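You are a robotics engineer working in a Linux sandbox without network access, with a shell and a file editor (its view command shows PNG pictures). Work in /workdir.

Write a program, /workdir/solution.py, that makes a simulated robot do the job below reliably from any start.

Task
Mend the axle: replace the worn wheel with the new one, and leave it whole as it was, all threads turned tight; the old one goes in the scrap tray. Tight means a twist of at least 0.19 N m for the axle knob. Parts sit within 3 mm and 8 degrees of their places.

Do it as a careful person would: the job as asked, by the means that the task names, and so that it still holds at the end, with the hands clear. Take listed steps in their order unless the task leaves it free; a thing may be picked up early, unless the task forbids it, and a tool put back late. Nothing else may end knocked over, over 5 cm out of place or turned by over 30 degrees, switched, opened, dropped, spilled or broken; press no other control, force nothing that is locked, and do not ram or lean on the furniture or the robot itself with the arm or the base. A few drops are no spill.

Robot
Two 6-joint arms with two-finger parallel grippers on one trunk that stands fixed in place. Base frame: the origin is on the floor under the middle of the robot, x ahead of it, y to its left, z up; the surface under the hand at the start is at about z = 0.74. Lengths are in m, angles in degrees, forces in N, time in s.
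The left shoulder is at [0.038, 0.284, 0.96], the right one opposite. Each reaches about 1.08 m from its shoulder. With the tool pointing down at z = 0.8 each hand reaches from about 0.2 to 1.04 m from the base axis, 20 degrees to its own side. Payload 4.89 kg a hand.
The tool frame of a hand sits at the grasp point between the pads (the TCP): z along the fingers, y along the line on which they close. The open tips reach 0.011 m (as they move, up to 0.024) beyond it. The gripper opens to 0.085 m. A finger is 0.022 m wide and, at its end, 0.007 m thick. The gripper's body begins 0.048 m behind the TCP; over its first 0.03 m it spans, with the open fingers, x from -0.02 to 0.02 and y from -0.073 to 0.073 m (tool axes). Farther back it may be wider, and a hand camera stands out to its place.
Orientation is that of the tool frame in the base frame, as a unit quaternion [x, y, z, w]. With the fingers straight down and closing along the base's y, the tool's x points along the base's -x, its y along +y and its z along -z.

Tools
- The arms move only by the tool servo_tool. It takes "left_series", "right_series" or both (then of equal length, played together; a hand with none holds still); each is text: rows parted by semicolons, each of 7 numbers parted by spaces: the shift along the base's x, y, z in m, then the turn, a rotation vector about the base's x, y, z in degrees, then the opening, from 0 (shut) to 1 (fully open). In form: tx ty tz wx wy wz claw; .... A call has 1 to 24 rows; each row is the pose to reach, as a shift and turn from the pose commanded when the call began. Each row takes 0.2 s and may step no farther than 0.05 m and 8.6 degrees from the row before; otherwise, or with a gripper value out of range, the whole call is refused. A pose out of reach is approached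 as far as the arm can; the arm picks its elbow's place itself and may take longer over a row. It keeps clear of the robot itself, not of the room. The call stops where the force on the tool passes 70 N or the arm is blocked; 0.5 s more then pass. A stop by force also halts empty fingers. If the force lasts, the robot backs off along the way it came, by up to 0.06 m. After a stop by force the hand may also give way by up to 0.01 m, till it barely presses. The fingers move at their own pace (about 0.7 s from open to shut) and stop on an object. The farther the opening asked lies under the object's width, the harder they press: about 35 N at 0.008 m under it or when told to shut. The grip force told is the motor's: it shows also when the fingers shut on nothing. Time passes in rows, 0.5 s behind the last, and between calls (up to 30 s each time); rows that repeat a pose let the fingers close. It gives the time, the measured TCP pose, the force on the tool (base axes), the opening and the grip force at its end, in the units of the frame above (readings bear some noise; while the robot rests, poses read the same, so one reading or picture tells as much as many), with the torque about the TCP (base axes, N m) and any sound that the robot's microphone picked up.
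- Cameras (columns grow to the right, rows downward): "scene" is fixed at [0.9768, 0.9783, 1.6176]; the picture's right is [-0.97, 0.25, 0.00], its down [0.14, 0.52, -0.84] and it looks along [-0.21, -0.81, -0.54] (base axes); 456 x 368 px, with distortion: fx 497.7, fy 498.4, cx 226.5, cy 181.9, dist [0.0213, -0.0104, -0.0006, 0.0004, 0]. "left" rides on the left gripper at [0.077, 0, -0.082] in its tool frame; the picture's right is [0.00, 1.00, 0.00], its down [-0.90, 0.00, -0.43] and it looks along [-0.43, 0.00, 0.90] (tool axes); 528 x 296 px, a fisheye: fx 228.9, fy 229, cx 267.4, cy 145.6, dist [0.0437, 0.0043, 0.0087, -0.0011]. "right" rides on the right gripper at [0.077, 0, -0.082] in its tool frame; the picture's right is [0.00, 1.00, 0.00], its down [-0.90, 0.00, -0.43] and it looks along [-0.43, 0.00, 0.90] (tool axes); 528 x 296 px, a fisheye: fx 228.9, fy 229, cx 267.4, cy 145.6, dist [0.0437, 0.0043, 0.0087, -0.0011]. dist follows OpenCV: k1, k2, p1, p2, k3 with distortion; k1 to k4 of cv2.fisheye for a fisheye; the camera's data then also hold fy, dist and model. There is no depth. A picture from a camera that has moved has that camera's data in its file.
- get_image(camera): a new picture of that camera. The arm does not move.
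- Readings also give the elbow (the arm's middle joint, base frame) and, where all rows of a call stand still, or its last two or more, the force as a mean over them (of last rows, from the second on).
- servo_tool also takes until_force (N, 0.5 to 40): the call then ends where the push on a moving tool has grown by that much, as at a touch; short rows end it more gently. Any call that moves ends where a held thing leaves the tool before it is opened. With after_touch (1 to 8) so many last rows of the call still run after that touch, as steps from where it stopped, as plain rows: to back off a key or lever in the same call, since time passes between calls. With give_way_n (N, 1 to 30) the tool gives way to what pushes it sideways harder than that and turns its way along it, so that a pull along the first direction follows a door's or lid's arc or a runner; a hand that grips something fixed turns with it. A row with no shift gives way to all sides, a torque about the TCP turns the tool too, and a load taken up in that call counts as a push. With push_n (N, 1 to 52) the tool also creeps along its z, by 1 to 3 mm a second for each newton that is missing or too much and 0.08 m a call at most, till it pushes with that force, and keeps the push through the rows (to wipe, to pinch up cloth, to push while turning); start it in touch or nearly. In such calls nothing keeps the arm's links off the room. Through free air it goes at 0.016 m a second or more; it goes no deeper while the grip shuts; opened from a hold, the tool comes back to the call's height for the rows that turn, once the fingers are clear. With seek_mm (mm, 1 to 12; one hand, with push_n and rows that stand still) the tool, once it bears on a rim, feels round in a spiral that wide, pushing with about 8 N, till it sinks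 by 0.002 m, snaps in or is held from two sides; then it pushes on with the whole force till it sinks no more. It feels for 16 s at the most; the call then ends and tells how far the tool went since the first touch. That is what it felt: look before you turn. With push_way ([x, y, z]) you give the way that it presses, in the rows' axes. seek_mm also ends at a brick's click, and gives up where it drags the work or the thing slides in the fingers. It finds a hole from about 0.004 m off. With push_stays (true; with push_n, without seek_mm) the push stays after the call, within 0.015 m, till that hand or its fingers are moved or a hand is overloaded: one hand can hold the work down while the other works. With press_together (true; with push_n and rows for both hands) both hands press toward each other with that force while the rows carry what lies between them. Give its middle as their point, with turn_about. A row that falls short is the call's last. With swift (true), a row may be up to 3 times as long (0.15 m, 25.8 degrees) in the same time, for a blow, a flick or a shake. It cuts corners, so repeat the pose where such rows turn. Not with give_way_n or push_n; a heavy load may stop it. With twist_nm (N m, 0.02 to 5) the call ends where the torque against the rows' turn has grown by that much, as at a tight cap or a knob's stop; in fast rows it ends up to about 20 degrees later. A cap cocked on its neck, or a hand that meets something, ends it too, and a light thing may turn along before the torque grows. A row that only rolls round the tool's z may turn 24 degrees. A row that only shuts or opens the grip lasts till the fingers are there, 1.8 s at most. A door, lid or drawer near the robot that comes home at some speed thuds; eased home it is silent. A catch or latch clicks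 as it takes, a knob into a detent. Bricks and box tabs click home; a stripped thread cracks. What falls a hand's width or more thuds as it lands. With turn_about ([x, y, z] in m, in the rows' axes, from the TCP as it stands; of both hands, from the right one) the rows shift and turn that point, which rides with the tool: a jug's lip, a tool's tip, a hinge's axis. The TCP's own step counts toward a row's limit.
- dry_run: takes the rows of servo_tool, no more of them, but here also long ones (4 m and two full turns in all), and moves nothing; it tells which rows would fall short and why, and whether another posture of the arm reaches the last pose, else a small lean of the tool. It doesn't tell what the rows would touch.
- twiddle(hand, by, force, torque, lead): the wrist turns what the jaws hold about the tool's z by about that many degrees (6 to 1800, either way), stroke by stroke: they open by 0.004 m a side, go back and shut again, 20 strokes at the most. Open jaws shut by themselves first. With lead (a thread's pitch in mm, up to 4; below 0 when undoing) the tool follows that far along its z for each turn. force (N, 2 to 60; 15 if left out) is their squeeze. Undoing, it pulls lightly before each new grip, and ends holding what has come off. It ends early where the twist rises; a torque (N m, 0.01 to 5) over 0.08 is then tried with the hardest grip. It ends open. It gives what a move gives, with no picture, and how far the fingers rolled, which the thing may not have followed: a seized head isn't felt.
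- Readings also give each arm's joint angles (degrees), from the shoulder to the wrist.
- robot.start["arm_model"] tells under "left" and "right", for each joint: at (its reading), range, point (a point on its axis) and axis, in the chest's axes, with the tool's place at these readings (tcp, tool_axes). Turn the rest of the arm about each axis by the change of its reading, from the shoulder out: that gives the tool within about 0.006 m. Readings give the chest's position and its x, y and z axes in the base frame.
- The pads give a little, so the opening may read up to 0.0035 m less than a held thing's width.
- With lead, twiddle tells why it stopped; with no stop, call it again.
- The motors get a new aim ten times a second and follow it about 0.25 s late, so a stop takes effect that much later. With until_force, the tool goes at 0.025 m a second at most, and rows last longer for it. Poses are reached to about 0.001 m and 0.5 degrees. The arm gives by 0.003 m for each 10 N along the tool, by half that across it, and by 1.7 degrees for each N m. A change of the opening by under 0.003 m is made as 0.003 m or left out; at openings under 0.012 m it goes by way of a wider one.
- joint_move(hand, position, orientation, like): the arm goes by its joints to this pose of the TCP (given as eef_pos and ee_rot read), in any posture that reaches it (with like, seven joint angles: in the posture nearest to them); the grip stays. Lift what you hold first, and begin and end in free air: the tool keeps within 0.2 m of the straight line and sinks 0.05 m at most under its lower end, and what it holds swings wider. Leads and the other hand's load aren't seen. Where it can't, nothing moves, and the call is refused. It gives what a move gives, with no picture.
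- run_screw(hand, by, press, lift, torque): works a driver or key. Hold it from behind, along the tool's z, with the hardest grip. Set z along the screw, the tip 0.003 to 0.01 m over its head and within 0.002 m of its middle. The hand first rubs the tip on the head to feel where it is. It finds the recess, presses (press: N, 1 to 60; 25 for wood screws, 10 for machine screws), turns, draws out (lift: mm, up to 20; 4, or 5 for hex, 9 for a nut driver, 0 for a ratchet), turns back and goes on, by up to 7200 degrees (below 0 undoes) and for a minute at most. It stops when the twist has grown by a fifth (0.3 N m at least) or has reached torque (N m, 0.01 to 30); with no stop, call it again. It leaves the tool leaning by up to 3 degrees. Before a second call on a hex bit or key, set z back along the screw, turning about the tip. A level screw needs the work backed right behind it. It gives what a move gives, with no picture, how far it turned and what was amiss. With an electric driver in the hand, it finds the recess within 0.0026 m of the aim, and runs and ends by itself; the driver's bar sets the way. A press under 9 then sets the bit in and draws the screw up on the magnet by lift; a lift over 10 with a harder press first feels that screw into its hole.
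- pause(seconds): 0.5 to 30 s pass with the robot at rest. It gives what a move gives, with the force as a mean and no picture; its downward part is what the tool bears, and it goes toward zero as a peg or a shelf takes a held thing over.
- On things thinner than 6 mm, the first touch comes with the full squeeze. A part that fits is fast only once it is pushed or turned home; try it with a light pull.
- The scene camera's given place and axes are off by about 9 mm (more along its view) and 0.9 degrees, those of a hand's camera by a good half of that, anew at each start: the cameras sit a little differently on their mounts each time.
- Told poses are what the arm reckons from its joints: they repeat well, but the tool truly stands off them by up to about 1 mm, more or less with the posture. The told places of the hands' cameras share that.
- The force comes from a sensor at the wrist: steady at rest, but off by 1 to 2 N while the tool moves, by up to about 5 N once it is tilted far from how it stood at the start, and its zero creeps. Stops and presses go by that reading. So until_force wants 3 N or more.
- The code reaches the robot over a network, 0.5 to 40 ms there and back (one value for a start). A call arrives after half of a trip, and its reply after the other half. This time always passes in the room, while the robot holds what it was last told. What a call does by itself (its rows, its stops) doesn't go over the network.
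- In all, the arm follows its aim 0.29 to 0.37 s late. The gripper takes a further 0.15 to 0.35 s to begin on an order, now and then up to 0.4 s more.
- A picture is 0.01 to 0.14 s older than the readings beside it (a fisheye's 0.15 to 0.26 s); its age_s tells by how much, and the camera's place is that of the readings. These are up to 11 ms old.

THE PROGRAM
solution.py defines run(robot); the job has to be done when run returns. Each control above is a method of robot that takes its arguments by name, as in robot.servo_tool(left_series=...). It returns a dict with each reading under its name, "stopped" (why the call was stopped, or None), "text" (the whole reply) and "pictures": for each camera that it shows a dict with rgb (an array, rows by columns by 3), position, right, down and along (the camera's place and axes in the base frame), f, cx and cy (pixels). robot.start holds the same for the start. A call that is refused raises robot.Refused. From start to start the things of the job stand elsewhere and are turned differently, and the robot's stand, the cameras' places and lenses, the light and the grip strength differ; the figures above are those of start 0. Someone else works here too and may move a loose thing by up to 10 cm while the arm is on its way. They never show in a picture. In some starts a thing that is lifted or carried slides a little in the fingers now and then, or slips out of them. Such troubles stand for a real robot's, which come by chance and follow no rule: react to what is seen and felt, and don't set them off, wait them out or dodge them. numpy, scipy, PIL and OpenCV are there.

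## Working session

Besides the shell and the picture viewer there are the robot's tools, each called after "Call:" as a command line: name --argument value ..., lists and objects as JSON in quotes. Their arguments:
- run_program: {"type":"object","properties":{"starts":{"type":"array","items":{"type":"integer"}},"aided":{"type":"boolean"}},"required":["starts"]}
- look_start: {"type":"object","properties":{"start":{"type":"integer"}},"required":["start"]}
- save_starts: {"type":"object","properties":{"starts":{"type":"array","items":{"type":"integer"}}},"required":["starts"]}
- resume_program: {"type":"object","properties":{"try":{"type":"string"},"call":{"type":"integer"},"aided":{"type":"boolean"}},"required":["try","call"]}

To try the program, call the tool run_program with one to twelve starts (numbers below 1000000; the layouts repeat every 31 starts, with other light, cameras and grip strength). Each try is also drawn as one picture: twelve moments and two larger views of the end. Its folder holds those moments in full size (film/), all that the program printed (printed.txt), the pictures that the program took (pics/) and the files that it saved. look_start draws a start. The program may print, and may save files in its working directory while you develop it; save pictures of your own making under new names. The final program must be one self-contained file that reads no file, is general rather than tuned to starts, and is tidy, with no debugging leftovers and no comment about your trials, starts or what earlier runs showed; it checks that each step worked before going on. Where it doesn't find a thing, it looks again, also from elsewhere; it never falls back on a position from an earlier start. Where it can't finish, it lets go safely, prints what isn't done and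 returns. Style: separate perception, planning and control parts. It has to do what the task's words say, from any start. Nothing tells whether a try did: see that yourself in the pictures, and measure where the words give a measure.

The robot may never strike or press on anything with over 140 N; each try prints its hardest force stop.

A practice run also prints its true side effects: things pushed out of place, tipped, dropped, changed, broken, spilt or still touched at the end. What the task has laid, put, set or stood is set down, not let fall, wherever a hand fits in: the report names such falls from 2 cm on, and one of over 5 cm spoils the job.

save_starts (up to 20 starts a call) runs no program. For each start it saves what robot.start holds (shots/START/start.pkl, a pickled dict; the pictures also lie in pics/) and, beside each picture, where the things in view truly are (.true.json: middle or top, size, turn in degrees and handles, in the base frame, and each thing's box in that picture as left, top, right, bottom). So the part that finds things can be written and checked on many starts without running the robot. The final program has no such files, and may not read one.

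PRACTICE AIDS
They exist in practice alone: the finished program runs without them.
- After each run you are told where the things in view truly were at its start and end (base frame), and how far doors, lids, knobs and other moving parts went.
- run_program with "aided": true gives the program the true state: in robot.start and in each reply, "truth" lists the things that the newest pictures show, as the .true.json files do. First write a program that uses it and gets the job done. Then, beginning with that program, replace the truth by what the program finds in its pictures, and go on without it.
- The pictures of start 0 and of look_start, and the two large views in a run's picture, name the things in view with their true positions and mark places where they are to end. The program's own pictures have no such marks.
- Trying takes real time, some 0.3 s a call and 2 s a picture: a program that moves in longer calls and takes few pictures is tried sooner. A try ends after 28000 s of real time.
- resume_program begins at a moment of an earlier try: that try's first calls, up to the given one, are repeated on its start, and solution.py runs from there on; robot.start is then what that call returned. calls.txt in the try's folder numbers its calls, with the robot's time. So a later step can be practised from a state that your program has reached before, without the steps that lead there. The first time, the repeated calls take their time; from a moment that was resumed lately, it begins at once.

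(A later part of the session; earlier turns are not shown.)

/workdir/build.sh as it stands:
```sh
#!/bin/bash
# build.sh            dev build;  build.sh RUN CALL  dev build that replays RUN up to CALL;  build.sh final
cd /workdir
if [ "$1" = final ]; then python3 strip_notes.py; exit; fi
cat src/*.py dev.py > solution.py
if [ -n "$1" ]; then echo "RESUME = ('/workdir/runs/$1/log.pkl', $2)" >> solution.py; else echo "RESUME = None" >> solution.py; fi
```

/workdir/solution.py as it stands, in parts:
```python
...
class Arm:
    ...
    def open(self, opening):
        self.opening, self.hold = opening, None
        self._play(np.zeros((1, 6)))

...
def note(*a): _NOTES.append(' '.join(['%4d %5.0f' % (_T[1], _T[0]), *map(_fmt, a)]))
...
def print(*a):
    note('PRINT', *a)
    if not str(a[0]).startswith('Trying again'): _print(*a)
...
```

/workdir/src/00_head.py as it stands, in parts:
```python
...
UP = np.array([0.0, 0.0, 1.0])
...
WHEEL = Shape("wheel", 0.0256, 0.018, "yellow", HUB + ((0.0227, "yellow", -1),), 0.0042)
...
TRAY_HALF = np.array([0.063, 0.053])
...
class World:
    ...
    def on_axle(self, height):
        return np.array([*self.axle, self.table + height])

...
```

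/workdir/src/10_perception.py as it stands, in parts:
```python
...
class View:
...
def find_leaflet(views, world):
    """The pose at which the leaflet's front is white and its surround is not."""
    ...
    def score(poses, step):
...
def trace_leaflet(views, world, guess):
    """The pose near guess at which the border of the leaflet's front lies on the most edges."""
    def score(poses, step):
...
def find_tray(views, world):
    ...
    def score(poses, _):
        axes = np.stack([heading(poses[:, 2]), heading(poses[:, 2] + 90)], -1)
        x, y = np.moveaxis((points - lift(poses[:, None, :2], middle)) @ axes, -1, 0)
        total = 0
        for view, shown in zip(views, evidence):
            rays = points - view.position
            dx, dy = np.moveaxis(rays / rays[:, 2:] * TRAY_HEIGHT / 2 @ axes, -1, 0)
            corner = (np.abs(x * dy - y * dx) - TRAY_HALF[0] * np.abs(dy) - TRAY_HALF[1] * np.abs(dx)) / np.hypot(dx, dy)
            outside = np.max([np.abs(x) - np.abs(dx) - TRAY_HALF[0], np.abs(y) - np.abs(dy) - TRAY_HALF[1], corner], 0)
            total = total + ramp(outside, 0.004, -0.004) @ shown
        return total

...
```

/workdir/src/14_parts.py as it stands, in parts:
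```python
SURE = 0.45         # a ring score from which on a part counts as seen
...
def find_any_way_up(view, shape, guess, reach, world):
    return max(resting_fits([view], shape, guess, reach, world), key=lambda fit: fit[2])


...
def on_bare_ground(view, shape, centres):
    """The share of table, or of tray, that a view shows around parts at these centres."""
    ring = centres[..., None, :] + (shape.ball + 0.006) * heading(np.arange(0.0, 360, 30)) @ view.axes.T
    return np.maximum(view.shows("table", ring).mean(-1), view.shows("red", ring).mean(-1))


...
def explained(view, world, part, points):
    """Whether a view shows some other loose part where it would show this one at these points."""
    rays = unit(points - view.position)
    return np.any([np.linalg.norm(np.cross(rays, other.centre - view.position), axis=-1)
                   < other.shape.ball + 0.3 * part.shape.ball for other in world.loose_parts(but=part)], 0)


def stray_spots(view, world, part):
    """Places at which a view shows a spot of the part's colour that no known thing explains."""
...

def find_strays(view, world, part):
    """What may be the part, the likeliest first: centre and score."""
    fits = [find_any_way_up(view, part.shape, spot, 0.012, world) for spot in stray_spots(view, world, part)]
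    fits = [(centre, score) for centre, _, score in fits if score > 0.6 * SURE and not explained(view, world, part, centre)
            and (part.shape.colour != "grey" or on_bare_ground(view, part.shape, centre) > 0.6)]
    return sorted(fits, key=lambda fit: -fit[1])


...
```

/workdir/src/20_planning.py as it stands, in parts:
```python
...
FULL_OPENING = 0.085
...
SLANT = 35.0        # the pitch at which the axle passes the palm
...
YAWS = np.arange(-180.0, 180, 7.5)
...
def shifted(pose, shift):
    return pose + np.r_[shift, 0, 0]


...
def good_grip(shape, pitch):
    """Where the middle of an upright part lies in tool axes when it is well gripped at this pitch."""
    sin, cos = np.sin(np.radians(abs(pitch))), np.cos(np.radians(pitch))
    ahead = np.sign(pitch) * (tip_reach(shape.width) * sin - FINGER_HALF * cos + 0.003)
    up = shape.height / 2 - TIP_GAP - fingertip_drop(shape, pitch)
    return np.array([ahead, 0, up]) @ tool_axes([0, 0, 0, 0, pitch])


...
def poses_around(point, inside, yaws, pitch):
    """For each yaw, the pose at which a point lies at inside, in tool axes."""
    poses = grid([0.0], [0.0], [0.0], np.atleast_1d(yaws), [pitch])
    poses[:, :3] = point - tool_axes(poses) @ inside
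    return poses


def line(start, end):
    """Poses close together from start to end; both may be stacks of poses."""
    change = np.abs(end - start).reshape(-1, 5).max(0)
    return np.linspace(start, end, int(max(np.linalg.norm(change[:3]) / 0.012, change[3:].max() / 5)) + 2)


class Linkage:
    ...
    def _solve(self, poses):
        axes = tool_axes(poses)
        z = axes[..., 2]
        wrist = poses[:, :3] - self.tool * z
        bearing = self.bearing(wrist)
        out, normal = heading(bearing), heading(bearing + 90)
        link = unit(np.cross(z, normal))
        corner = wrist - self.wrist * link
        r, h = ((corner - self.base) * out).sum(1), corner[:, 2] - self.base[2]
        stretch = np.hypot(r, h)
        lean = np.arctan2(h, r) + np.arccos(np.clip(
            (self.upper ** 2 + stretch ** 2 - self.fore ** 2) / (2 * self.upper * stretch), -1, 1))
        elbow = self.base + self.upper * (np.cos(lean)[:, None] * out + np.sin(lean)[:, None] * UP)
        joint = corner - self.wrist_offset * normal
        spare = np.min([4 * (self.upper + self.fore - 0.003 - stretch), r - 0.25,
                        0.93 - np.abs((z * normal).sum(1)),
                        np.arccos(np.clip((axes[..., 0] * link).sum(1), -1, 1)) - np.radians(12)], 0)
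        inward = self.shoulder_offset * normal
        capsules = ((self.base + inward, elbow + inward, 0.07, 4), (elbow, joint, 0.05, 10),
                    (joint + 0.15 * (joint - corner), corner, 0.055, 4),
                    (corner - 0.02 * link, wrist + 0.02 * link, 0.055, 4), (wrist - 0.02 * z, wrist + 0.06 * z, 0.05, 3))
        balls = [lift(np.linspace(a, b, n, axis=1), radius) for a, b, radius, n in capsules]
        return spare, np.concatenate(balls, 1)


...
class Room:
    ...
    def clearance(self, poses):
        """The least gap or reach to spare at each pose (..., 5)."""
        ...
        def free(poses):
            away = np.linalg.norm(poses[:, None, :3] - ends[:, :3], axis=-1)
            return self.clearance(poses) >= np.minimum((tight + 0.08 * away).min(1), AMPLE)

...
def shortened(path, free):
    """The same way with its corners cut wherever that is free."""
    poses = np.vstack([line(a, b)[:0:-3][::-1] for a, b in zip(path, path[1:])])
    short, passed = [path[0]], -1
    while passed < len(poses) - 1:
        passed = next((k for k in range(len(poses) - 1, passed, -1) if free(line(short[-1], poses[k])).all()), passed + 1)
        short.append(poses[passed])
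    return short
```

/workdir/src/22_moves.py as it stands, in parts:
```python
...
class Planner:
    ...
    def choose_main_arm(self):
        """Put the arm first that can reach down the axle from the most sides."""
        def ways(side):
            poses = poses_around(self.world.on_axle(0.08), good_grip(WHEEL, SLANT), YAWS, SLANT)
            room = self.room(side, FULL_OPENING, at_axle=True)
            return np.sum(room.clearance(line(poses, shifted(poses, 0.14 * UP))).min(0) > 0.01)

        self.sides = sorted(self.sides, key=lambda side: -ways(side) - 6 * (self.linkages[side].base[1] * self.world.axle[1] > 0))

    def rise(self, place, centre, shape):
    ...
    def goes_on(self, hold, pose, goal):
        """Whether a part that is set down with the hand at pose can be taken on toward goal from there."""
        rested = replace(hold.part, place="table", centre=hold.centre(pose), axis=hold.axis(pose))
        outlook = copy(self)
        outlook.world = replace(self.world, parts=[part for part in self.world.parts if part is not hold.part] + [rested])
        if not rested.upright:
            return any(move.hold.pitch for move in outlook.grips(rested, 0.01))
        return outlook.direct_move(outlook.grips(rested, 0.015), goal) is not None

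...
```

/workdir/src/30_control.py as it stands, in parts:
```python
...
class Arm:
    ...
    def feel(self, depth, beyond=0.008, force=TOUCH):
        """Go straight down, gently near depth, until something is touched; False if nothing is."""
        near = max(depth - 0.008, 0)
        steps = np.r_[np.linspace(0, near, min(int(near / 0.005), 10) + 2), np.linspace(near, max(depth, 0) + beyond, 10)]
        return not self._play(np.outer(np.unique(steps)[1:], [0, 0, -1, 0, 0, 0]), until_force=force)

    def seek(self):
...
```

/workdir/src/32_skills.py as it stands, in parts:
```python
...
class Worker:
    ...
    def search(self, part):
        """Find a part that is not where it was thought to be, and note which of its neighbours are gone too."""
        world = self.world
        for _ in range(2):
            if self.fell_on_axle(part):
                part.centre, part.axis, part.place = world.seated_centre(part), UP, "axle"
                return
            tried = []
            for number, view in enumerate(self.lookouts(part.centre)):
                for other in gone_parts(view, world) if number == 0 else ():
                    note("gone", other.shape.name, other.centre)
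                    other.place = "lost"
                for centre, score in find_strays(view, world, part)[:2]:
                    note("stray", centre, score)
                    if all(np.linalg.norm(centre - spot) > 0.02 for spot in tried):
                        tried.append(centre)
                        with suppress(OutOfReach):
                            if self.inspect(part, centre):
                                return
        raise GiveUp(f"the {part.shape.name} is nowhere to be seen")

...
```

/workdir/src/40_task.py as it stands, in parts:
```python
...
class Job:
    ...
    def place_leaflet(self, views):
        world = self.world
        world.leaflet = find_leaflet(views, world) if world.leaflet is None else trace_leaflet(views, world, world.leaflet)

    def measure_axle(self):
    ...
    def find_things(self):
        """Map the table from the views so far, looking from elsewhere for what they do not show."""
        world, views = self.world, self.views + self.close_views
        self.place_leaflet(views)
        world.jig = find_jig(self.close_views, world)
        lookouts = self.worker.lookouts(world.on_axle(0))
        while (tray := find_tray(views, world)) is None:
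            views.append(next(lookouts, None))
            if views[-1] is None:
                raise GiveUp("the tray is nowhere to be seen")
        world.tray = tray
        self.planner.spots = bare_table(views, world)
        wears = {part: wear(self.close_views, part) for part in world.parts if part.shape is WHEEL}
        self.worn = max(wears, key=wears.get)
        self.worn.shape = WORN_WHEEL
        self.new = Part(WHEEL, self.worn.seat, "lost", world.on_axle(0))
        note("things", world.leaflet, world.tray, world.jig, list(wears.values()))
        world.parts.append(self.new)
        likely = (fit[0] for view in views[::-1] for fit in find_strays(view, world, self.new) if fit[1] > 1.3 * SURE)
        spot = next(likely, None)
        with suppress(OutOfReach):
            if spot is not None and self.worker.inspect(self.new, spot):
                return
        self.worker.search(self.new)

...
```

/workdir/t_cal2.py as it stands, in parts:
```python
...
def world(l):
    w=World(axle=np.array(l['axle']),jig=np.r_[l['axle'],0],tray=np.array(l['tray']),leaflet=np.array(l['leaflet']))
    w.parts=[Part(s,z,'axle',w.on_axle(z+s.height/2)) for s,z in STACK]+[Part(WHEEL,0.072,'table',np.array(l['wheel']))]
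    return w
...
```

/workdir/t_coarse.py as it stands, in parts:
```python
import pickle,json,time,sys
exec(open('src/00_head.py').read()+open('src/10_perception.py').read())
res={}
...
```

```bash
cd /workdir && ls runs/019_start122 && cat runs/019_start122/notes.txt | cut -c1-200 | sed -n 1,200p; cat runs/019_start122/printed.txt
```

```text
calls.txt
film
film.png
log.pkl
notes.txt
pics
printed.txt
solution.py
   0     0 STEP finding the axle
   2     5 STEP measuring the axle
   8    18 knob (([0.853 -0.1498 0.9175], [0 0 1], 0.9428), ([0.8479 -0.153 0.9175], [0 0 1], 0.9658))
  11    24 knob top 0.9261
  30    47 calibrated right [2.478 -1.51 -1.005 3.701 1.307 -9.041] [0.8495 -0.1496 0.9171] 0.4906
  50    73 calibrated left [-4.209 -5.197 -8.822 -0.6794 -3.466 2.209] [0.8498 -0.1484 0.9176] 0.2909
  50    73 STEP finding the wheels and the tray
  50    73 things [0.608 -0.113 96.5] [0.861 0.14 54] [0.8495 -0.1496 0] (-4.785, 4.425, -6.02, -6.672)
  53    79 inspect wheel [0.9385 -0.067 0.7491] [0.9396 -0.0673 0.7491] 0.8216
  56    82 convincing? wheel [0.9399 -0.0674 0.7491] [0 0 1] 0.8091 (1, 1)
  56    82 STEP undoing the knob
  61   102 unscrew 320 [0.8499 -0.1497 0.9359 169.7 -0.0309] -0.04 0.034
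  66   113 unscrew 640 [0.85 -0.1496 0.9373 170 -0.1142] -0.02 0.0337
  71   124 unscrew 960 [0.8498 -0.1497 0.939 169.8 -0.3424] -0.02 0.0333
  76   134 unscrew 1280 [0.8499 -0.1495 0.9399 169.7 0.2179] -0.04 0.034
  81   145 unscrew 1600 [0.8497 -0.1496 0.9416 169.6 -0.1037] -0.03 0.0337
  86   156 unscrew 1920 [0.8495 -0.1496 0.9426 170 0.2383] -0.03 0.0333
  91   166 unscrew 2240 [0.8497 -0.1501 0.9442 169.7 -0.0206] -0.01 0.034
  95   173 STEP taking the axle apart
  95   173 move knob right [0.8495 -0.1496 0.9436 7.5 0] 0 table [0.8245 -0.2996 0.7401]
 104   189 slide knob -1.5
 106   193 put knob table [0.0186 0.1809 0.0004]
 108   198 move wheel right [0.8495 -0.1496 0.9129 7.5 0] 0 table [0.7745 -0.3996 0.7401]
 115   211 DROP wheel [0.8383 -0.1843 0.9592]
 117   214 PRINT Trying again: the arm stopped on its way: the held thing left the tool
 125   229 felt False
 128   232 stray [0.8389 -0.1412 0.7927] 0.6389
 200   359 felt False
 203   362 stray [0.8402 -0.1404 0.7927] 0.6399
 260   457 stray [0.8858 -0.059 0.7657] 0.4721
 263   462 inspect wheel [0.8858 -0.059 0.7657] [0.8934 -0.0873 0.7657] 0.4756
 266   466 convincing? wheel [0.8932 -0.0808 0.7657] [0.9996 0.0297 0] 0.1129 (0.6669, 0.7486)
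 266   466 convincing? wheel [0.8906 -0.056 0.7876] [0.6549 -0.1109 0.7476] 0.1062 (0.6709, 1)
 266   466 convincing? wheel [0.8757 -0.1013 0.7491] [0 0 1] 0.1848 (0.5833, 0.5833)
 276   485 PRINT Stopped at taking the axle apart: the wheel is nowhere to be seen. Not done: taking the axle apart, scrapping the worn wheel, putting the axle togethe
Stopped at taking the axle apart: the wheel is nowhere to be seen. Not done: taking the axle apart, scrapping the worn wheel, putting the axle together, tightening the knob, checking the tray.
real 629 s, sim 485 s, calls 276
```

```bash
cd /workdir && cat t_moved.py; python3 t_moved.py runs/019_start96 runs/019_start100; grep -h "seek" runs/019_start*/notes.txt runs/017_start*/notes.txt | head -30; sed -n 1,200p runs/019_start100/notes.txt | cut -c1-180 | tail -90
```

```text
"""things that jump while no hand is near, in aided runs"""
import pickle,sys,numpy as np
np.set_printoptions(precision=3,suppress=True)
for run in sys.argv[1:]:
    l=pickle.load(open(f'{run}/log.pkl','rb')); prev=None; state=None
    for n,(name,kw,r) in enumerate(l):
        ps=state
        if 'left_eef_pos' in r: state=r
        if 'truth' not in r: continue
        cur=[(t['name'],np.array(t['centre']),t['tilt']) for t in r['truth'] if 'centre' in t]
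        if prev and name!='get_image':
            for (a,p,_),(b,q,ti) in zip(prev,cur):
                hands=[np.array(s[k+'_eef_pos']) for s in (ps,state) for k in ('left','right')]
                if a==b and np.linalg.norm(p-q)>0.004 and min(np.linalg.norm(h-q) for h in hands[2:])>0.035:
                    print(run,n,a,p,'->',q,'tilt',ti,'hands',*hands)
        prev=cur
runs/019_start96 148 wheel [0.658 0.1   0.877] -> [0.651 0.099 0.758] tilt 25 hands [0.651 0.102 0.892] [ 0.45  -0.546  1.15 ] [0.651 0.102 0.892] [ 0.45  -0.546  1.15 ]
runs/019_start96 187 worn wheel [0.822 0.014 0.92 ] -> [0.875 0.093 0.75 ] tilt 2 hands [0.816 0.017 0.935] [ 0.45  -0.546  1.15 ] [0.816 0.017 0.935] [ 0.45  -0.546  1.15 ]
runs/019_start96 221 worn wheel [0.866 0.074 0.863] -> [0.881 0.076 0.749] tilt 0 hands [0.864 0.073 0.877] [ 0.45  -0.546  1.15 ] [0.864 0.073 0.877] [ 0.45  -0.546  1.15 ]
runs/019_start100 180 worn wheel [ 0.605 -0.092  0.842] -> [ 0.605 -0.091  0.753] tilt 0 hands [ 0.603 -0.087  0.859] [ 0.45  -0.546  1.151] [ 0.603 -0.087  0.859] [ 0.45  -0.546  1.15 ]
runs/019_start100 202 wheel [0.544 0.071 0.942] -> [0.537 0.112 0.75 ] tilt 2 hands [0.539 0.073 0.958] [ 0.45  -0.546  1.151] [0.539 0.073 0.958] [ 0.45  -0.546  1.15 ]
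runs/019_start100 202 long spacer [0.476 0.024 0.754] -> [ 0.431 -0.022  0.75 ] tilt 90 hands [0.539 0.073 0.958] [ 0.45  -0.546  1.151] [0.539 0.073 0.958] [ 0.45  -0.546  1.15 ]
runs/019_start100 230 wheel [0.574 0.105 0.97 ] -> [0.517 0.126 0.749] tilt 0 hands [0.568 0.106 0.987] [ 0.45  -0.546  1.151] [0.569 0.106 0.987] [ 0.45  -0.546  1.151]
 294   565 seek [-0.6939 0.1303 15.71] None
 316   613 seek [-0.9531 0.9754 0.0119] stopped in row 3 (left hand): it sank and bears again, or is held from two sides; the commanded pose is now the measured one
 337   648 seek [0.1024 -0.3174 -0.1] stopped in row 3 (left hand): it sank and bears again, or is held from two sides; the commanded pose is now the measured one
 359   693 seek [-0.4991 -0.3581 -0.2999] stopped in row 3 (left hand): it sank and bears again, or is held from two sides; the commanded pose is now the measured one
 319   624 seek [-0.2693 -1.01 -0.4295] stopped in row 3 (right hand): it sank and bears again, or is held from two sides; the commanded pose is now the measured one
 224   456 seek [-0.7672 0.6437 16.6] None
 246   507 seek [-1.268 -0.492 -0.1783] None
 294   596 seek [-1.686 0.6072 -0.3989] stopped in row 3 (right hand): it sank and bears again, or is held from two sides; the commanded pose is now the measured one
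 374   742 seek [-2.376 0.1816 -0.3982] None
 252   502 seek [-0.7334 0.6169 0.1789] stopped in row 3 (left hand): it sank and bears again, or is held from two sides; the commanded pose is now the measured one
 273   559 seek [-1.161 1.023 -0.291] None
 249   497 seek [0.3709 0.0403 15.39] None
 270   546 seek [1.129 -0.193 0.0566] stopped in row 3 (left hand): it sank and bears again, or is held from two sides; the commanded pose is now the measured one
 293   596 seek [-1.236 2.247 -0.1947] stopped in row 3 (right hand): it sank and bears again, or is held from two sides; the commanded pose is now the measured one
 315   636 seek [0.1303 0.8457 -0.3437] stopped in row 3 (right hand): it sank and bears again, or is held from two sides; the commanded pose is now the measured one
 234   471 seek [-0.5389 -0.1166 -0.2671] stopped in row 3 (right hand): it sank and bears again, or is held from two sides; the commanded pose is now the measured one
 279   564 seek [-0.469 1.395 -0.0918] None
 236   459 seek [-0.6821 0.3243 0.1979] None
 277   532 seek [-0.0986 -0.7341 -0.1002] stopped in row 3 (right hand): it sank and bears again, or is held from two sides; the commanded pose is now the measured one
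 330   628 seek [1.12 -1.851 -0.2038] stopped in row 3 (left hand): it sank and bears again, or is held from two sides; the commanded pose is now the measured one
 204   395 seek [-0.8407 -0.747 16.53] None
 226   439 seek [-1.566 -0.9945 -0.2236] None
 248   477 seek [-2.445 -1.301 -0.1916] stopped in row 3 (right hand): it sank and bears again, or is held from two sides; the commanded pose is now the measured one
 347   646 seek [-1.223 -0.3238 -0.1882] stopped in row 3 (right hand): it sank and bears again, or is held from two sides; the commanded pose is now the measured one
 288   550 seek [-0.4095 0.3108 15.74] None
 349   668 seek [-0.3009 -0.0106 -0.5983] stopped in row 3 (left hand): it sank and bears again, or is held from two sides; the commanded pose is now the measured one
 371   717 seek [-1.141 0.1197 -0.1] None
 237   464 seek [-1.286 -0.5678 -0.2] stopped in row 3 (left hand): it sank and bears again, or is held from two sides; the commanded pose is now the measured one
 280   531 seek [-0.8487 -0.5705 0.0996] stopped in row 3 (left hand): it sank and bears again, or is held from two sides; the commanded pose is now the measured one
 283   544 seek [-0.7773 0.9199 -0.1999] None
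 167   311 slide long spacer 0
 169   315 put long spacer table [0.5551 -0.4883 -0.1375]
 171   320 STEP scrapping the worn wheel
 171   320 move worn wheel left [0.5947 0.1011 0.8377 -15 35] 35 tray None
 179   341 DROP worn wheel [0.6048 -0.0923 0.8424]
 181   343 PRINT Trying again: the arm stopped on its way: the held thing left the tool
 185   348 stray [0.6055 -0.0899 0.7531] 0.8741
 189   352 inspect worn wheel [0.6055 -0.0899 0.7531] [0.6056 -0.0899 0.7531] 0.8348
 193   359 convincing? worn wheel [0.6059 -0.091 0.7531] [0 0 1] 0.7456 (0.9167, 1)
 193   359 STEP putting the axle together
 193   359 move wheel left [0.3753 -0.0083 0.7655 -37.5 35] 35 axle None
 196   367 confirm wheel [0.3787 -0.0126 0.7491] [-1.274 -0.6554 0] 0.8359
 201   377 DROP wheel [0.5445 0.0712 0.9417]
 203   380 PRINT Trying again: the arm stopped on its way: the held thing left the tool
 210   399 felt False
 213   404 stray [0.5367 0.1131 0.7491] 0.8692
 216   407 inspect wheel [0.5367 0.1131 0.7491] [0.5364 0.1131 0.7491] 0.8463
 220   415 convincing? wheel [0.5365 0.1128 0.7491] [0 0 1] 0.7994 (0.75, 0.631)
 220   415 move wheel left [0.5305 0.1128 0.7655 0 35] 35 axle None
 223   421 confirm wheel [0.5363 0.1129 0.7491] [-0.1872 0.0791 0] 0.8385
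 229   432 DROP wheel [0.5745 0.1051 0.9703]
 231   435 PRINT Trying again: the arm stopped on its way: the held thing left the tool
 238   455 felt False
 241   458 gone long spacer [0.4755 0.0246 0.7541]
 241   458 stray [0.5184 0.1263 0.7491] 0.8475
 244   462 inspect wheel [0.5184 0.1263 0.7491] [0.5179 0.1263 0.7491] 0.8221
 247   468 convincing? wheel [0.5182 0.1257 0.7491] [0 0 1] 0.7779 (0.8333, 0.5444)
 251   478 stray [0.4344 -0.0217 0.7508] 0.6863
 254   481 inspect long spacer [0.4344 -0.0217 0.7508] [0.4317 -0.0228 0.7508] 0.6849
 258   489 convincing? long spacer [0.4314 -0.0225 0.7508] [0.1006 0.9949 0] 0.6305 (1, 0.8992)
 258   489 move wheel left [0.5123 0.1265 0.7655 -7.5 35] 35 axle None
 261   495 confirm wheel [0.5177 0.1255 0.7491] [-0.5151 -0.1833 0] 0.8066
 269   506 slide wheel -1
 273   517 thread [-0.0303 0.5086 -0.0142] False
 273   517 put wheel axle [-0.0303 0.5086 -0.0142]
 277   526 seated? wheel [0.6569 -0.0928 0] 0.7959
 277   526 move long spacer left [0.43 -0.0366 0.765 -95.78 -55] 35 axle None
 281   532 confirm long spacer [0.4283 -0.0202 0.7508] [-3.143 2.265 0] 0.552
 289   546 slide long spacer 0.5
 293   553 thread [-0.6939 0.4303 76.01] False
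 294   565 seek [-0.6939 0.1303 15.71] None
 295   568 thread [-0.5939 0.2303 -1.491] False
 295   568 put long spacer axle [-0.5939 0.2303 -1.491]
 299   576 seated? long spacer [0.2334 -0.3211 0] 0.6295
 299   576 move wheel left [0.7248 0.0687 0.7655 82.5 35] 35 axle None
 303   581 confirm wheel [0.7273 0.0741 0.7491] [1.747 -0.433 0] 0.8255
 311   594 slide wheel -0.5
 315   601 thread [0.3469 0.2754 49.91] False
 316   613 seek [-0.9531 0.9754 0.0119] stopped in row 3 (left hand): it sank and bears again, or is held from two sides; the commanded pose is now the measured one
 317   614 thread [-0.8531 0.8754 0.0119] False
 317   614 put wheel axle [-0.8531 0.8754 0.0119]
 321   621 seated? wheel [0.456 -0.0194 0] 0.8032
 321   621 move short spacer left [0.5005 0.2246 0.7663 -7.5 0] 0 axle None
 324   624 confirm short spacer [0.5003 0.2243 0.7471] [-0.2744 -0.2905 0] 0.9132
 332   636 slide short spacer 0
 336   643 thread [0.2024 -0.4174 31.8] False
 337   648 seek [0.1024 -0.3174 -0.1] stopped in row 3 (left hand): it sank and bears again, or is held from two sides; the commanded pose is now the measured one
 338   649 thread [0.1024 -0.4174 -0.1] False
 338   649 put short spacer axle [0.1024 -0.4174 -0.1]
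 342   655 seated? short spacer [-0.1248 -0.4221 0] 0.8403
 342   655 move wheel left [0.7005 0.2246 0.7629 -7.5 0] 0 axle None
 346   660 confirm wheel [0.7007 0.2236 0.7491] [0.1958 -1.001 0] 0.9461
 354   672 slide wheel 1
 358   678 thread [0.0009 -0.2581 17.3] False
 359   693 seek [-0.4991 -0.3581 -0.2999] stopped in row 3 (left hand): it sank and bears again, or is held from two sides; the commanded pose is now the measured one
 360   694 thread [-0.3991 -0.3581 -0.2999] False
 360   694 put wheel axle [-0.3991 -0.3581 -0.2999]
 364   700 seated? wheel [-0.7414 -0.4554 0] 0.8245
 364   700 move knob left [0.4755 0.1246 0.7656 -30 0] 0 axle None
 368   704 confirm knob [0.4755 0.1246 0.7486] [-0.0725 0.0302 0] 0.9876
 376   716 slide knob -0.5
 379   721 thread [-0.4769 0.1359 0.2999] True
 379   721 put knob axle [-0.4769 0.1359 0.2999]
 383   726 seated? knob [-0.3568 -0.0453 0] 0.9806
 383   726 STEP tightening the knob
 387   738 screw 320.3 [0.6008 0.0999 0.9423 -178.5 -0.1146] 0.03 None
 392   752 screw 640.2 [0.6009 0.0997 0.941 -178.3 -0.3437] 0.04 None
 397   764 screw 960.4 [0.6005 0.0999 0.9401 -178.4 0] 0.05 None
 402   776 screw 1280 [0.6005 0.0999 0.9389 -178.3 -0.4583] 0.03 None
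 407   787 screw 1600 [0.6007 0.0999 0.9367 -178.3 -0.1146] 0.04 None
 413   807 screw 1920 [0.6003 0.0997 0.9363 -178.5 -0.4613] 0.04 None
 419   822 screw 2150 [0.6001 0.1003 0.935 -88.38 -0.2442] -0.21 stopped in row 8 (left hand): the torque grew by the amount asked; the commanded pose is now the measured one
 426   832 tighten 138.1 0.24 0
 427   833 tighten 136.1 0.26 0
 428   834 tighten 134.1 0.29 0
 429   836 tighten 132.2 0.32 0
 434   845 knob top 0.926
 435   848 STEP checking the tray
 439   855 in tray? [0.607 -0.104 6] [0.6043 -0.09 0.7531] 0.8364
 442   861 PRINT The axle is mended and the worn wheel is in the scrap tray.
```

```bash
cd /workdir && cp -r src src_019 && cat > strip_notes.py <<'EOF'
"""Final build: concatenate src/*.py without the note(...) statements, then check it."""
import ast, glob, re, builtins
text = "\n\n\n".join(open(f).read().strip("\n") for f in sorted(glob.glob("src/*.py"))) + "\n"
lines = text.split("\n")
drop = set()
for node in ast.walk(ast.parse(text)):
    if isinstance(node, ast.Expr) and isinstance(node.value, ast.Call) and getattr(node.value.func, "id", "") == "note":
        drop |= set(range(node.lineno - 1, node.end_lineno))
text = "\n".join(l for i, l in enumerate(lines) if i not in drop)
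text = re.sub(r"\n{4,}", "\n\n\n", text)
open("solution.py", "w").write(text)
tree = ast.parse(text)
loads = {n.id for n in ast.walk(tree) if isinstance(n, ast.Name) and isinstance(n.ctx, ast.Load)}
attrs = {n.attr for n in ast.walk(tree) if isinstance(n, ast.Attribute) and isinstance(n.ctx, ast.Load)}
defined = set(dir(builtins))
for n in ast.walk(tree):
    if isinstance(n, (ast.FunctionDef, ast.ClassDef)):
        defined.add(n.name)
        if n.name not in loads | attrs and not n.name.startswith("__") and n.name != "run": print("unused def", n.name)
    if isinstance(n, ast.Name) and isinstance(n.ctx, ast.Store): defined.add(n.id)
    if isinstance(n, ast.arg): defined.add(n.arg)
    if isinstance(n, ast.ExceptHandler) and n.name: defined.add(n.name)
    if isinstance(n, ast.alias):
        name = n.asname or n.name; defined.add(name)
        if name not in loads: print("unused import", name)
    if isinstance(n, ast.Attribute) and isinstance(n.ctx, ast.Store) and n.attr not in attrs: print("unused attribute", n.attr)
print("undefined:", loads - defined)
for n in tree.body:
    if isinstance(n, ast.Assign):
        for t in ast.walk(n.targets[0]):
            if isinstance(t, ast.Name) and t.id not in loads: print("unused global", t.id)
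for f in ast.walk(tree):
    if isinstance(f, ast.FunctionDef):
        ld = {n.id for n in ast.walk(f) if isinstance(n, ast.Name) and isinstance(n.ctx, ast.Load)}
        for n in ast.walk(f):
            if isinstance(n, ast.Name) and isinstance(n.ctx, ast.Store) and n.id not in ld and n.id != "_": print("unused local", f.name, n.id)
            if isinstance(n, ast.arg) and n.arg not in ld and n.arg not in ("_", "self"): print("unused arg", f.name, n.arg)
for i, l in enumerate(text.split("\n"), 1):
    if len(l) > 120: print("long", i, len(l), l.strip()[:60])
print(len(text.split("\n")), "lines")
EOF
./build.sh final
```

```text
undefined: set()
unused local search score
long 459 121 corner = (np.abs(x * dy - y * dx) - TRAY_HALF[0] * np.abs(dy
long 688 123 fits = [(centre, score) for centre, _, score in fits if scor
long 898 121 (corner - 0.02 * link, wrist + 0.02 * link, 0.055, 4), (wris
long 1015 122 passed = next((k for k in range(len(poses) - 1, passed, -1) 
long 1054 130 self.sides = sorted(self.sides, key=lambda side: -ways(side)
long 1128 122 outlook.world = replace(self.world, parts=[part for part in 
long 1261 122 steps = np.r_[np.linspace(0, near, min(int(near / 0.005), 10
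long 1714 123 world.leaflet = find_leaflet(views, world) if world.leaflet 
1873 lines
```

```bash
cd /workdir && python3 - <<'EOF'
def sub(path, old, new):
    s = open(path).read()
    assert s.count(old) == 1, (path, old, s.count(old))
    open(path, "w").write(s.replace(old, new))
sub("src/10_perception.py",
"""            corner = (np.abs(x * dy - y * dx) - TRAY_HALF[0] * np.abs(dy) - TRAY_HALF[1] * np.abs(dx)) / np.hypot(dx, dy)
            outside = np.max([np.abs(x) - np.abs(dx) - TRAY_HALF[0], np.abs(y) - np.abs(dy) - TRAY_HALF[1], corner], 0)
""",
"""            corner = np.abs(x * dy - y * dx) - TRAY_HALF[0] * np.abs(dy) - TRAY_HALF[1] * np.abs(dx)
            outside = np.max([np.abs(x) - np.abs(dx) - TRAY_HALF[0], np.abs(y) - np.abs(dy) - TRAY_HALF[1],
                              corner / np.hypot(dx, dy)], 0)
""")
sub("src/14_parts.py",
'''    """What may be the part, the likeliest first: centre and score."""
    fits = [find_any_way_up(view, part.shape, spot, 0.012, world) for spot in stray_spots(view, world, part)]
    fits = [(centre, score) for centre, _, score in fits if score > 0.6 * SURE and not explained(view, world, part, centre)
            and (part.shape.colour != "grey" or on_bare_ground(view, part.shape, centre) > 0.6)]
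    return sorted(fits, key=lambda fit: -fit[1])
''',
'''    """The centres of what may be the part, the likeliest first; least is the ring score that it takes."""
    fits = [find_any_way_up(view, part.shape, spot, 0.012, world) for spot in stray_spots(view, world, part)]
    return [centre for centre, _, score in sorted(fits, key=lambda fit: -fit[2])
            if score > least and not explained(view, world, part, centre)
            and (part.shape.colour != "grey" or on_bare_ground(view, part.shape, centre) > 0.6)]
''')
sub("src/14_parts.py", "def find_strays(view, world, part):", "def find_strays(view, world, part, least=0.6 * SURE):")
sub("src/32_skills.py",
'''                for centre, score in find_strays(view, world, part)[:2]:
                    note("stray", centre, score)
''',
'''                for centre in find_strays(view, world, part)[:2]:
                    note("stray", centre)
''')
sub("src/40_task.py",
'''        likely = (fit[0] for view in views[::-1] for fit in find_strays(view, world, self.new) if fit[1] > 1.3 * SURE)
''',
'''        likely = (centre for view in views[::-1] for centre in find_strays(view, world, self.new, 1.3 * SURE))
''')
sub("src/20_planning.py",
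'''        capsules = ((self.base + inward, elbow + inward, 0.07, 4), (elbow, joint, 0.05, 10),
                    (joint + 0.15 * (joint - corner), corner, 0.055, 4),
                    (corner - 0.02 * link, wrist + 0.02 * link, 0.055, 4), (wrist - 0.02 * z, wrist + 0.06 * z, 0.05, 3))
''',
'''        capsules = ((self.base + inward, elbow + inward, 0.07, 4),
                    (elbow, joint, 0.05, 10),
                    (joint + 0.15 * (joint - corner), corner, 0.055, 4),
                    (corner - 0.02 * link, wrist + 0.02 * link, 0.055, 4),
                    (wrist - 0.02 * z, wrist + 0.06 * z, 0.05, 3))
''')
sub("src/20_planning.py",
'''        passed = next((k for k in range(len(poses) - 1, passed, -1) if free(line(short[-1], poses[k])).all()), passed + 1)
''',
'''        reachable = (k for k in range(len(poses) - 1, passed, -1) if free(line(short[-1], poses[k])).all())
        passed = next(reachable, passed + 1)
''')
sub("src/20_planning.py",
'''        """Put the arm first that can reach down the axle from the most sides."""
        def ways(side):
            poses = poses_around(self.world.on_axle(0.08), good_grip(WHEEL, SLANT), YAWS, SLANT)
            room = self.room(side, FULL_OPENING, at_axle=True)
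            return np.sum(room.clearance(line(poses, shifted(poses, 0.14 * UP))).min(0) > 0.01)

        self.sides = sorted(self.sides, key=lambda side: -ways(side) - 6 * (self.linkages[side].base[1] * self.world.axle[1] > 0))
''',
'''        """Put the arm first that can reach down the axle from the most sides, favouring the nearer one."""
        def merit(side):
            poses = poses_around(self.world.on_axle(0.08), good_grip(WHEEL, SLANT), YAWS, SLANT)
            room = self.room(side, FULL_OPENING, at_axle=True)
            ways = np.sum(room.clearance(line(poses, shifted(poses, 0.14 * UP))).min(0) > 0.01)
            return ways + 6 * (self.linkages[side].base[1] * self.world.axle[1] > 0)

        self.sides = sorted(self.sides, key=merit, reverse=True)
''')
sub("src/20_planning.py",
'''        outlook = copy(self)
        outlook.world = replace(self.world, parts=[part for part in self.world.parts if part is not hold.part] + [rested])
''',
'''        others = [part for part in self.world.parts if part is not hold.part]
        outlook = copy(self)
        outlook.world = replace(self.world, parts=others + [rested])
''')
sub("src/30_control.py",
'''        steps = np.r_[np.linspace(0, near, min(int(near / 0.005), 10) + 2), np.linspace(near, max(depth, 0) + beyond, 10)]
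''',
'''        steps = np.r_[np.linspace(0, near, min(int(near / 0.005), 10) + 2),
                      np.linspace(near, max(depth, 0) + beyond, 10)]
''')
sub("src/40_task.py",
'''        world = self.world
        world.leaflet = find_leaflet(views, world) if world.leaflet is None else trace_leaflet(views, world, world.leaflet)
''',
'''        world, guess = self.world, self.world.leaflet
        world.leaflet = find_leaflet(views, world) if guess is None else trace_leaflet(views, world, guess)
''')
EOF
grep -n "find_strays" *.py | grep -v solution; ./build.sh final; ./build.sh; python3 -c "import solution"
```

```text
rp.py:35:        got=replay(run,('find_slide','find_tray','find_near','find_strays','find_any_way_up','identify'))
undefined: set()
long 1058 130 self.sides = sorted(self.sides, key=lambda side: -ways(side)
long 1132 122 outlook.world = replace(self.world, parts=[part for part in 
long 1265 122 steps = np.r_[np.linspace(0, near, min(int(near / 0.005), 10
long 1718 123 world.leaflet = find_leaflet(views, world) if world.leaflet 
1877 linesTraceback (most recent call last):
  File "<stdin>", line 56, in <module>
  File "<stdin>", line 3, in sub
AssertionError: ('src/20_planning.py', '        """Put the arm first that can reach down the axle from the most sides."""\n        def ways(side):\n            poses = poses_around(self.world.on_axle(0.08), good_grip(WHEEL, SLANT), YAWS, SLANT)\n            room = self.room(side, FULL_OPENING, at_axle=True)\n            return np.sum(room.clearance(line(poses, shifted(poses, 0.14 * UP))).min(0) > 0.01)\n\n        self.sides = sorted(self.sides, key=lambda side: -ways(side) - 6 * (self.linkages[side].base[1] * self.world.axle[1] > 0))\n', 0)
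```

```bash
cd /workdir && grep -n "choose_main_arm" -A9 src/22_moves.py | head -30; python3 - <<'EOF'
def sub(path, old, new):
    s = open(path).read()
    assert s.count(old) == 1, (path, old, s.count(old))
    open(path, "w").write(s.replace(old, new))
sub("src/22_moves.py",
'''        """Put the arm first that can reach down the axle from the most sides."""
        def ways(side):
            poses = poses_around(self.world.on_axle(0.08), good_grip(WHEEL, SLANT), YAWS, SLANT)
            room = self.room(side, FULL_OPENING, at_axle=True)
            return np.sum(room.clearance(line(poses, shifted(poses, 0.14 * UP))).min(0) > 0.01)

        self.sides = sorted(self.sides, key=lambda side: -ways(side) - 6 * (self.linkages[side].base[1] * self.world.axle[1] > 0))
''',
'''        """Put the arm first that can reach down the axle from the most sides, favouring the nearer one."""
        def merit(side):
            poses = poses_around(self.world.on_axle(0.08), good_grip(WHEEL, SLANT), YAWS, SLANT)
            room = self.room(side, FULL_OPENING, at_axle=True)
            ways = np.sum(room.clearance(line(poses, shifted(poses, 0.14 * UP))).min(0) > 0.01)
            return ways + 6 * (self.linkages[side].base[1] * self.world.axle[1] > 0)

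        self.sides = sorted(self.sides, key=merit, reverse=True)
''')
sub("src/22_moves.py",
'''        outlook = copy(self)
        outlook.world = replace(self.world, parts=[part for part in self.world.parts if part is not hold.part] + [rested])
''',
'''        others = [part for part in self.world.parts if part is not hold.part]
        outlook = copy(self)
        outlook.world = replace(self.world, parts=others + [rested])
''')
sub("src/30_control.py",
'''        steps = np.r_[np.linspace(0, near, min(int(near / 0.005), 10) + 2), np.linspace(near, max(depth, 0) + beyond, 10)]
''',
'''        steps = np.r_[np.linspace(0, near, min(int(near / 0.005), 10) + 2),
                      np.linspace(near, max(depth, 0) + beyond, 10)]
''')
sub("src/40_task.py",
'''        world = self.world
        world.leaflet = find_leaflet(views, world) if world.leaflet is None else trace_leaflet(views, world, world.leaflet)
''',
'''        world, guess = self.world, self.world.leaflet
        world.leaflet = find_leaflet(views, world) if guess is None else trace_leaflet(views, world, guess)
''')
EOF
./build.sh final; python3 -c "import solution"; cp solution.py final_v1.py
```

```text
28:    def choose_main_arm(self):
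29-        """Put the arm first that can reach down the axle from the most sides."""
30-        def ways(side):
31-            poses = poses_around(self.world.on_axle(0.08), good_grip(WHEEL, SLANT), YAWS, SLANT)
32-            room = self.room(side, FULL_OPENING, at_axle=True)
33-            return np.sum(room.clearance(line(poses, shifted(poses, 0.14 * UP))).min(0) > 0.01)
34-
35-        self.sides = sorted(self.sides, key=lambda side: -ways(side) - 6 * (self.linkages[side].base[1] * self.world.axle[1] > 0))
36-
37-    def rise(self, place, centre, shape):
undefined: set()
1880 lines
```

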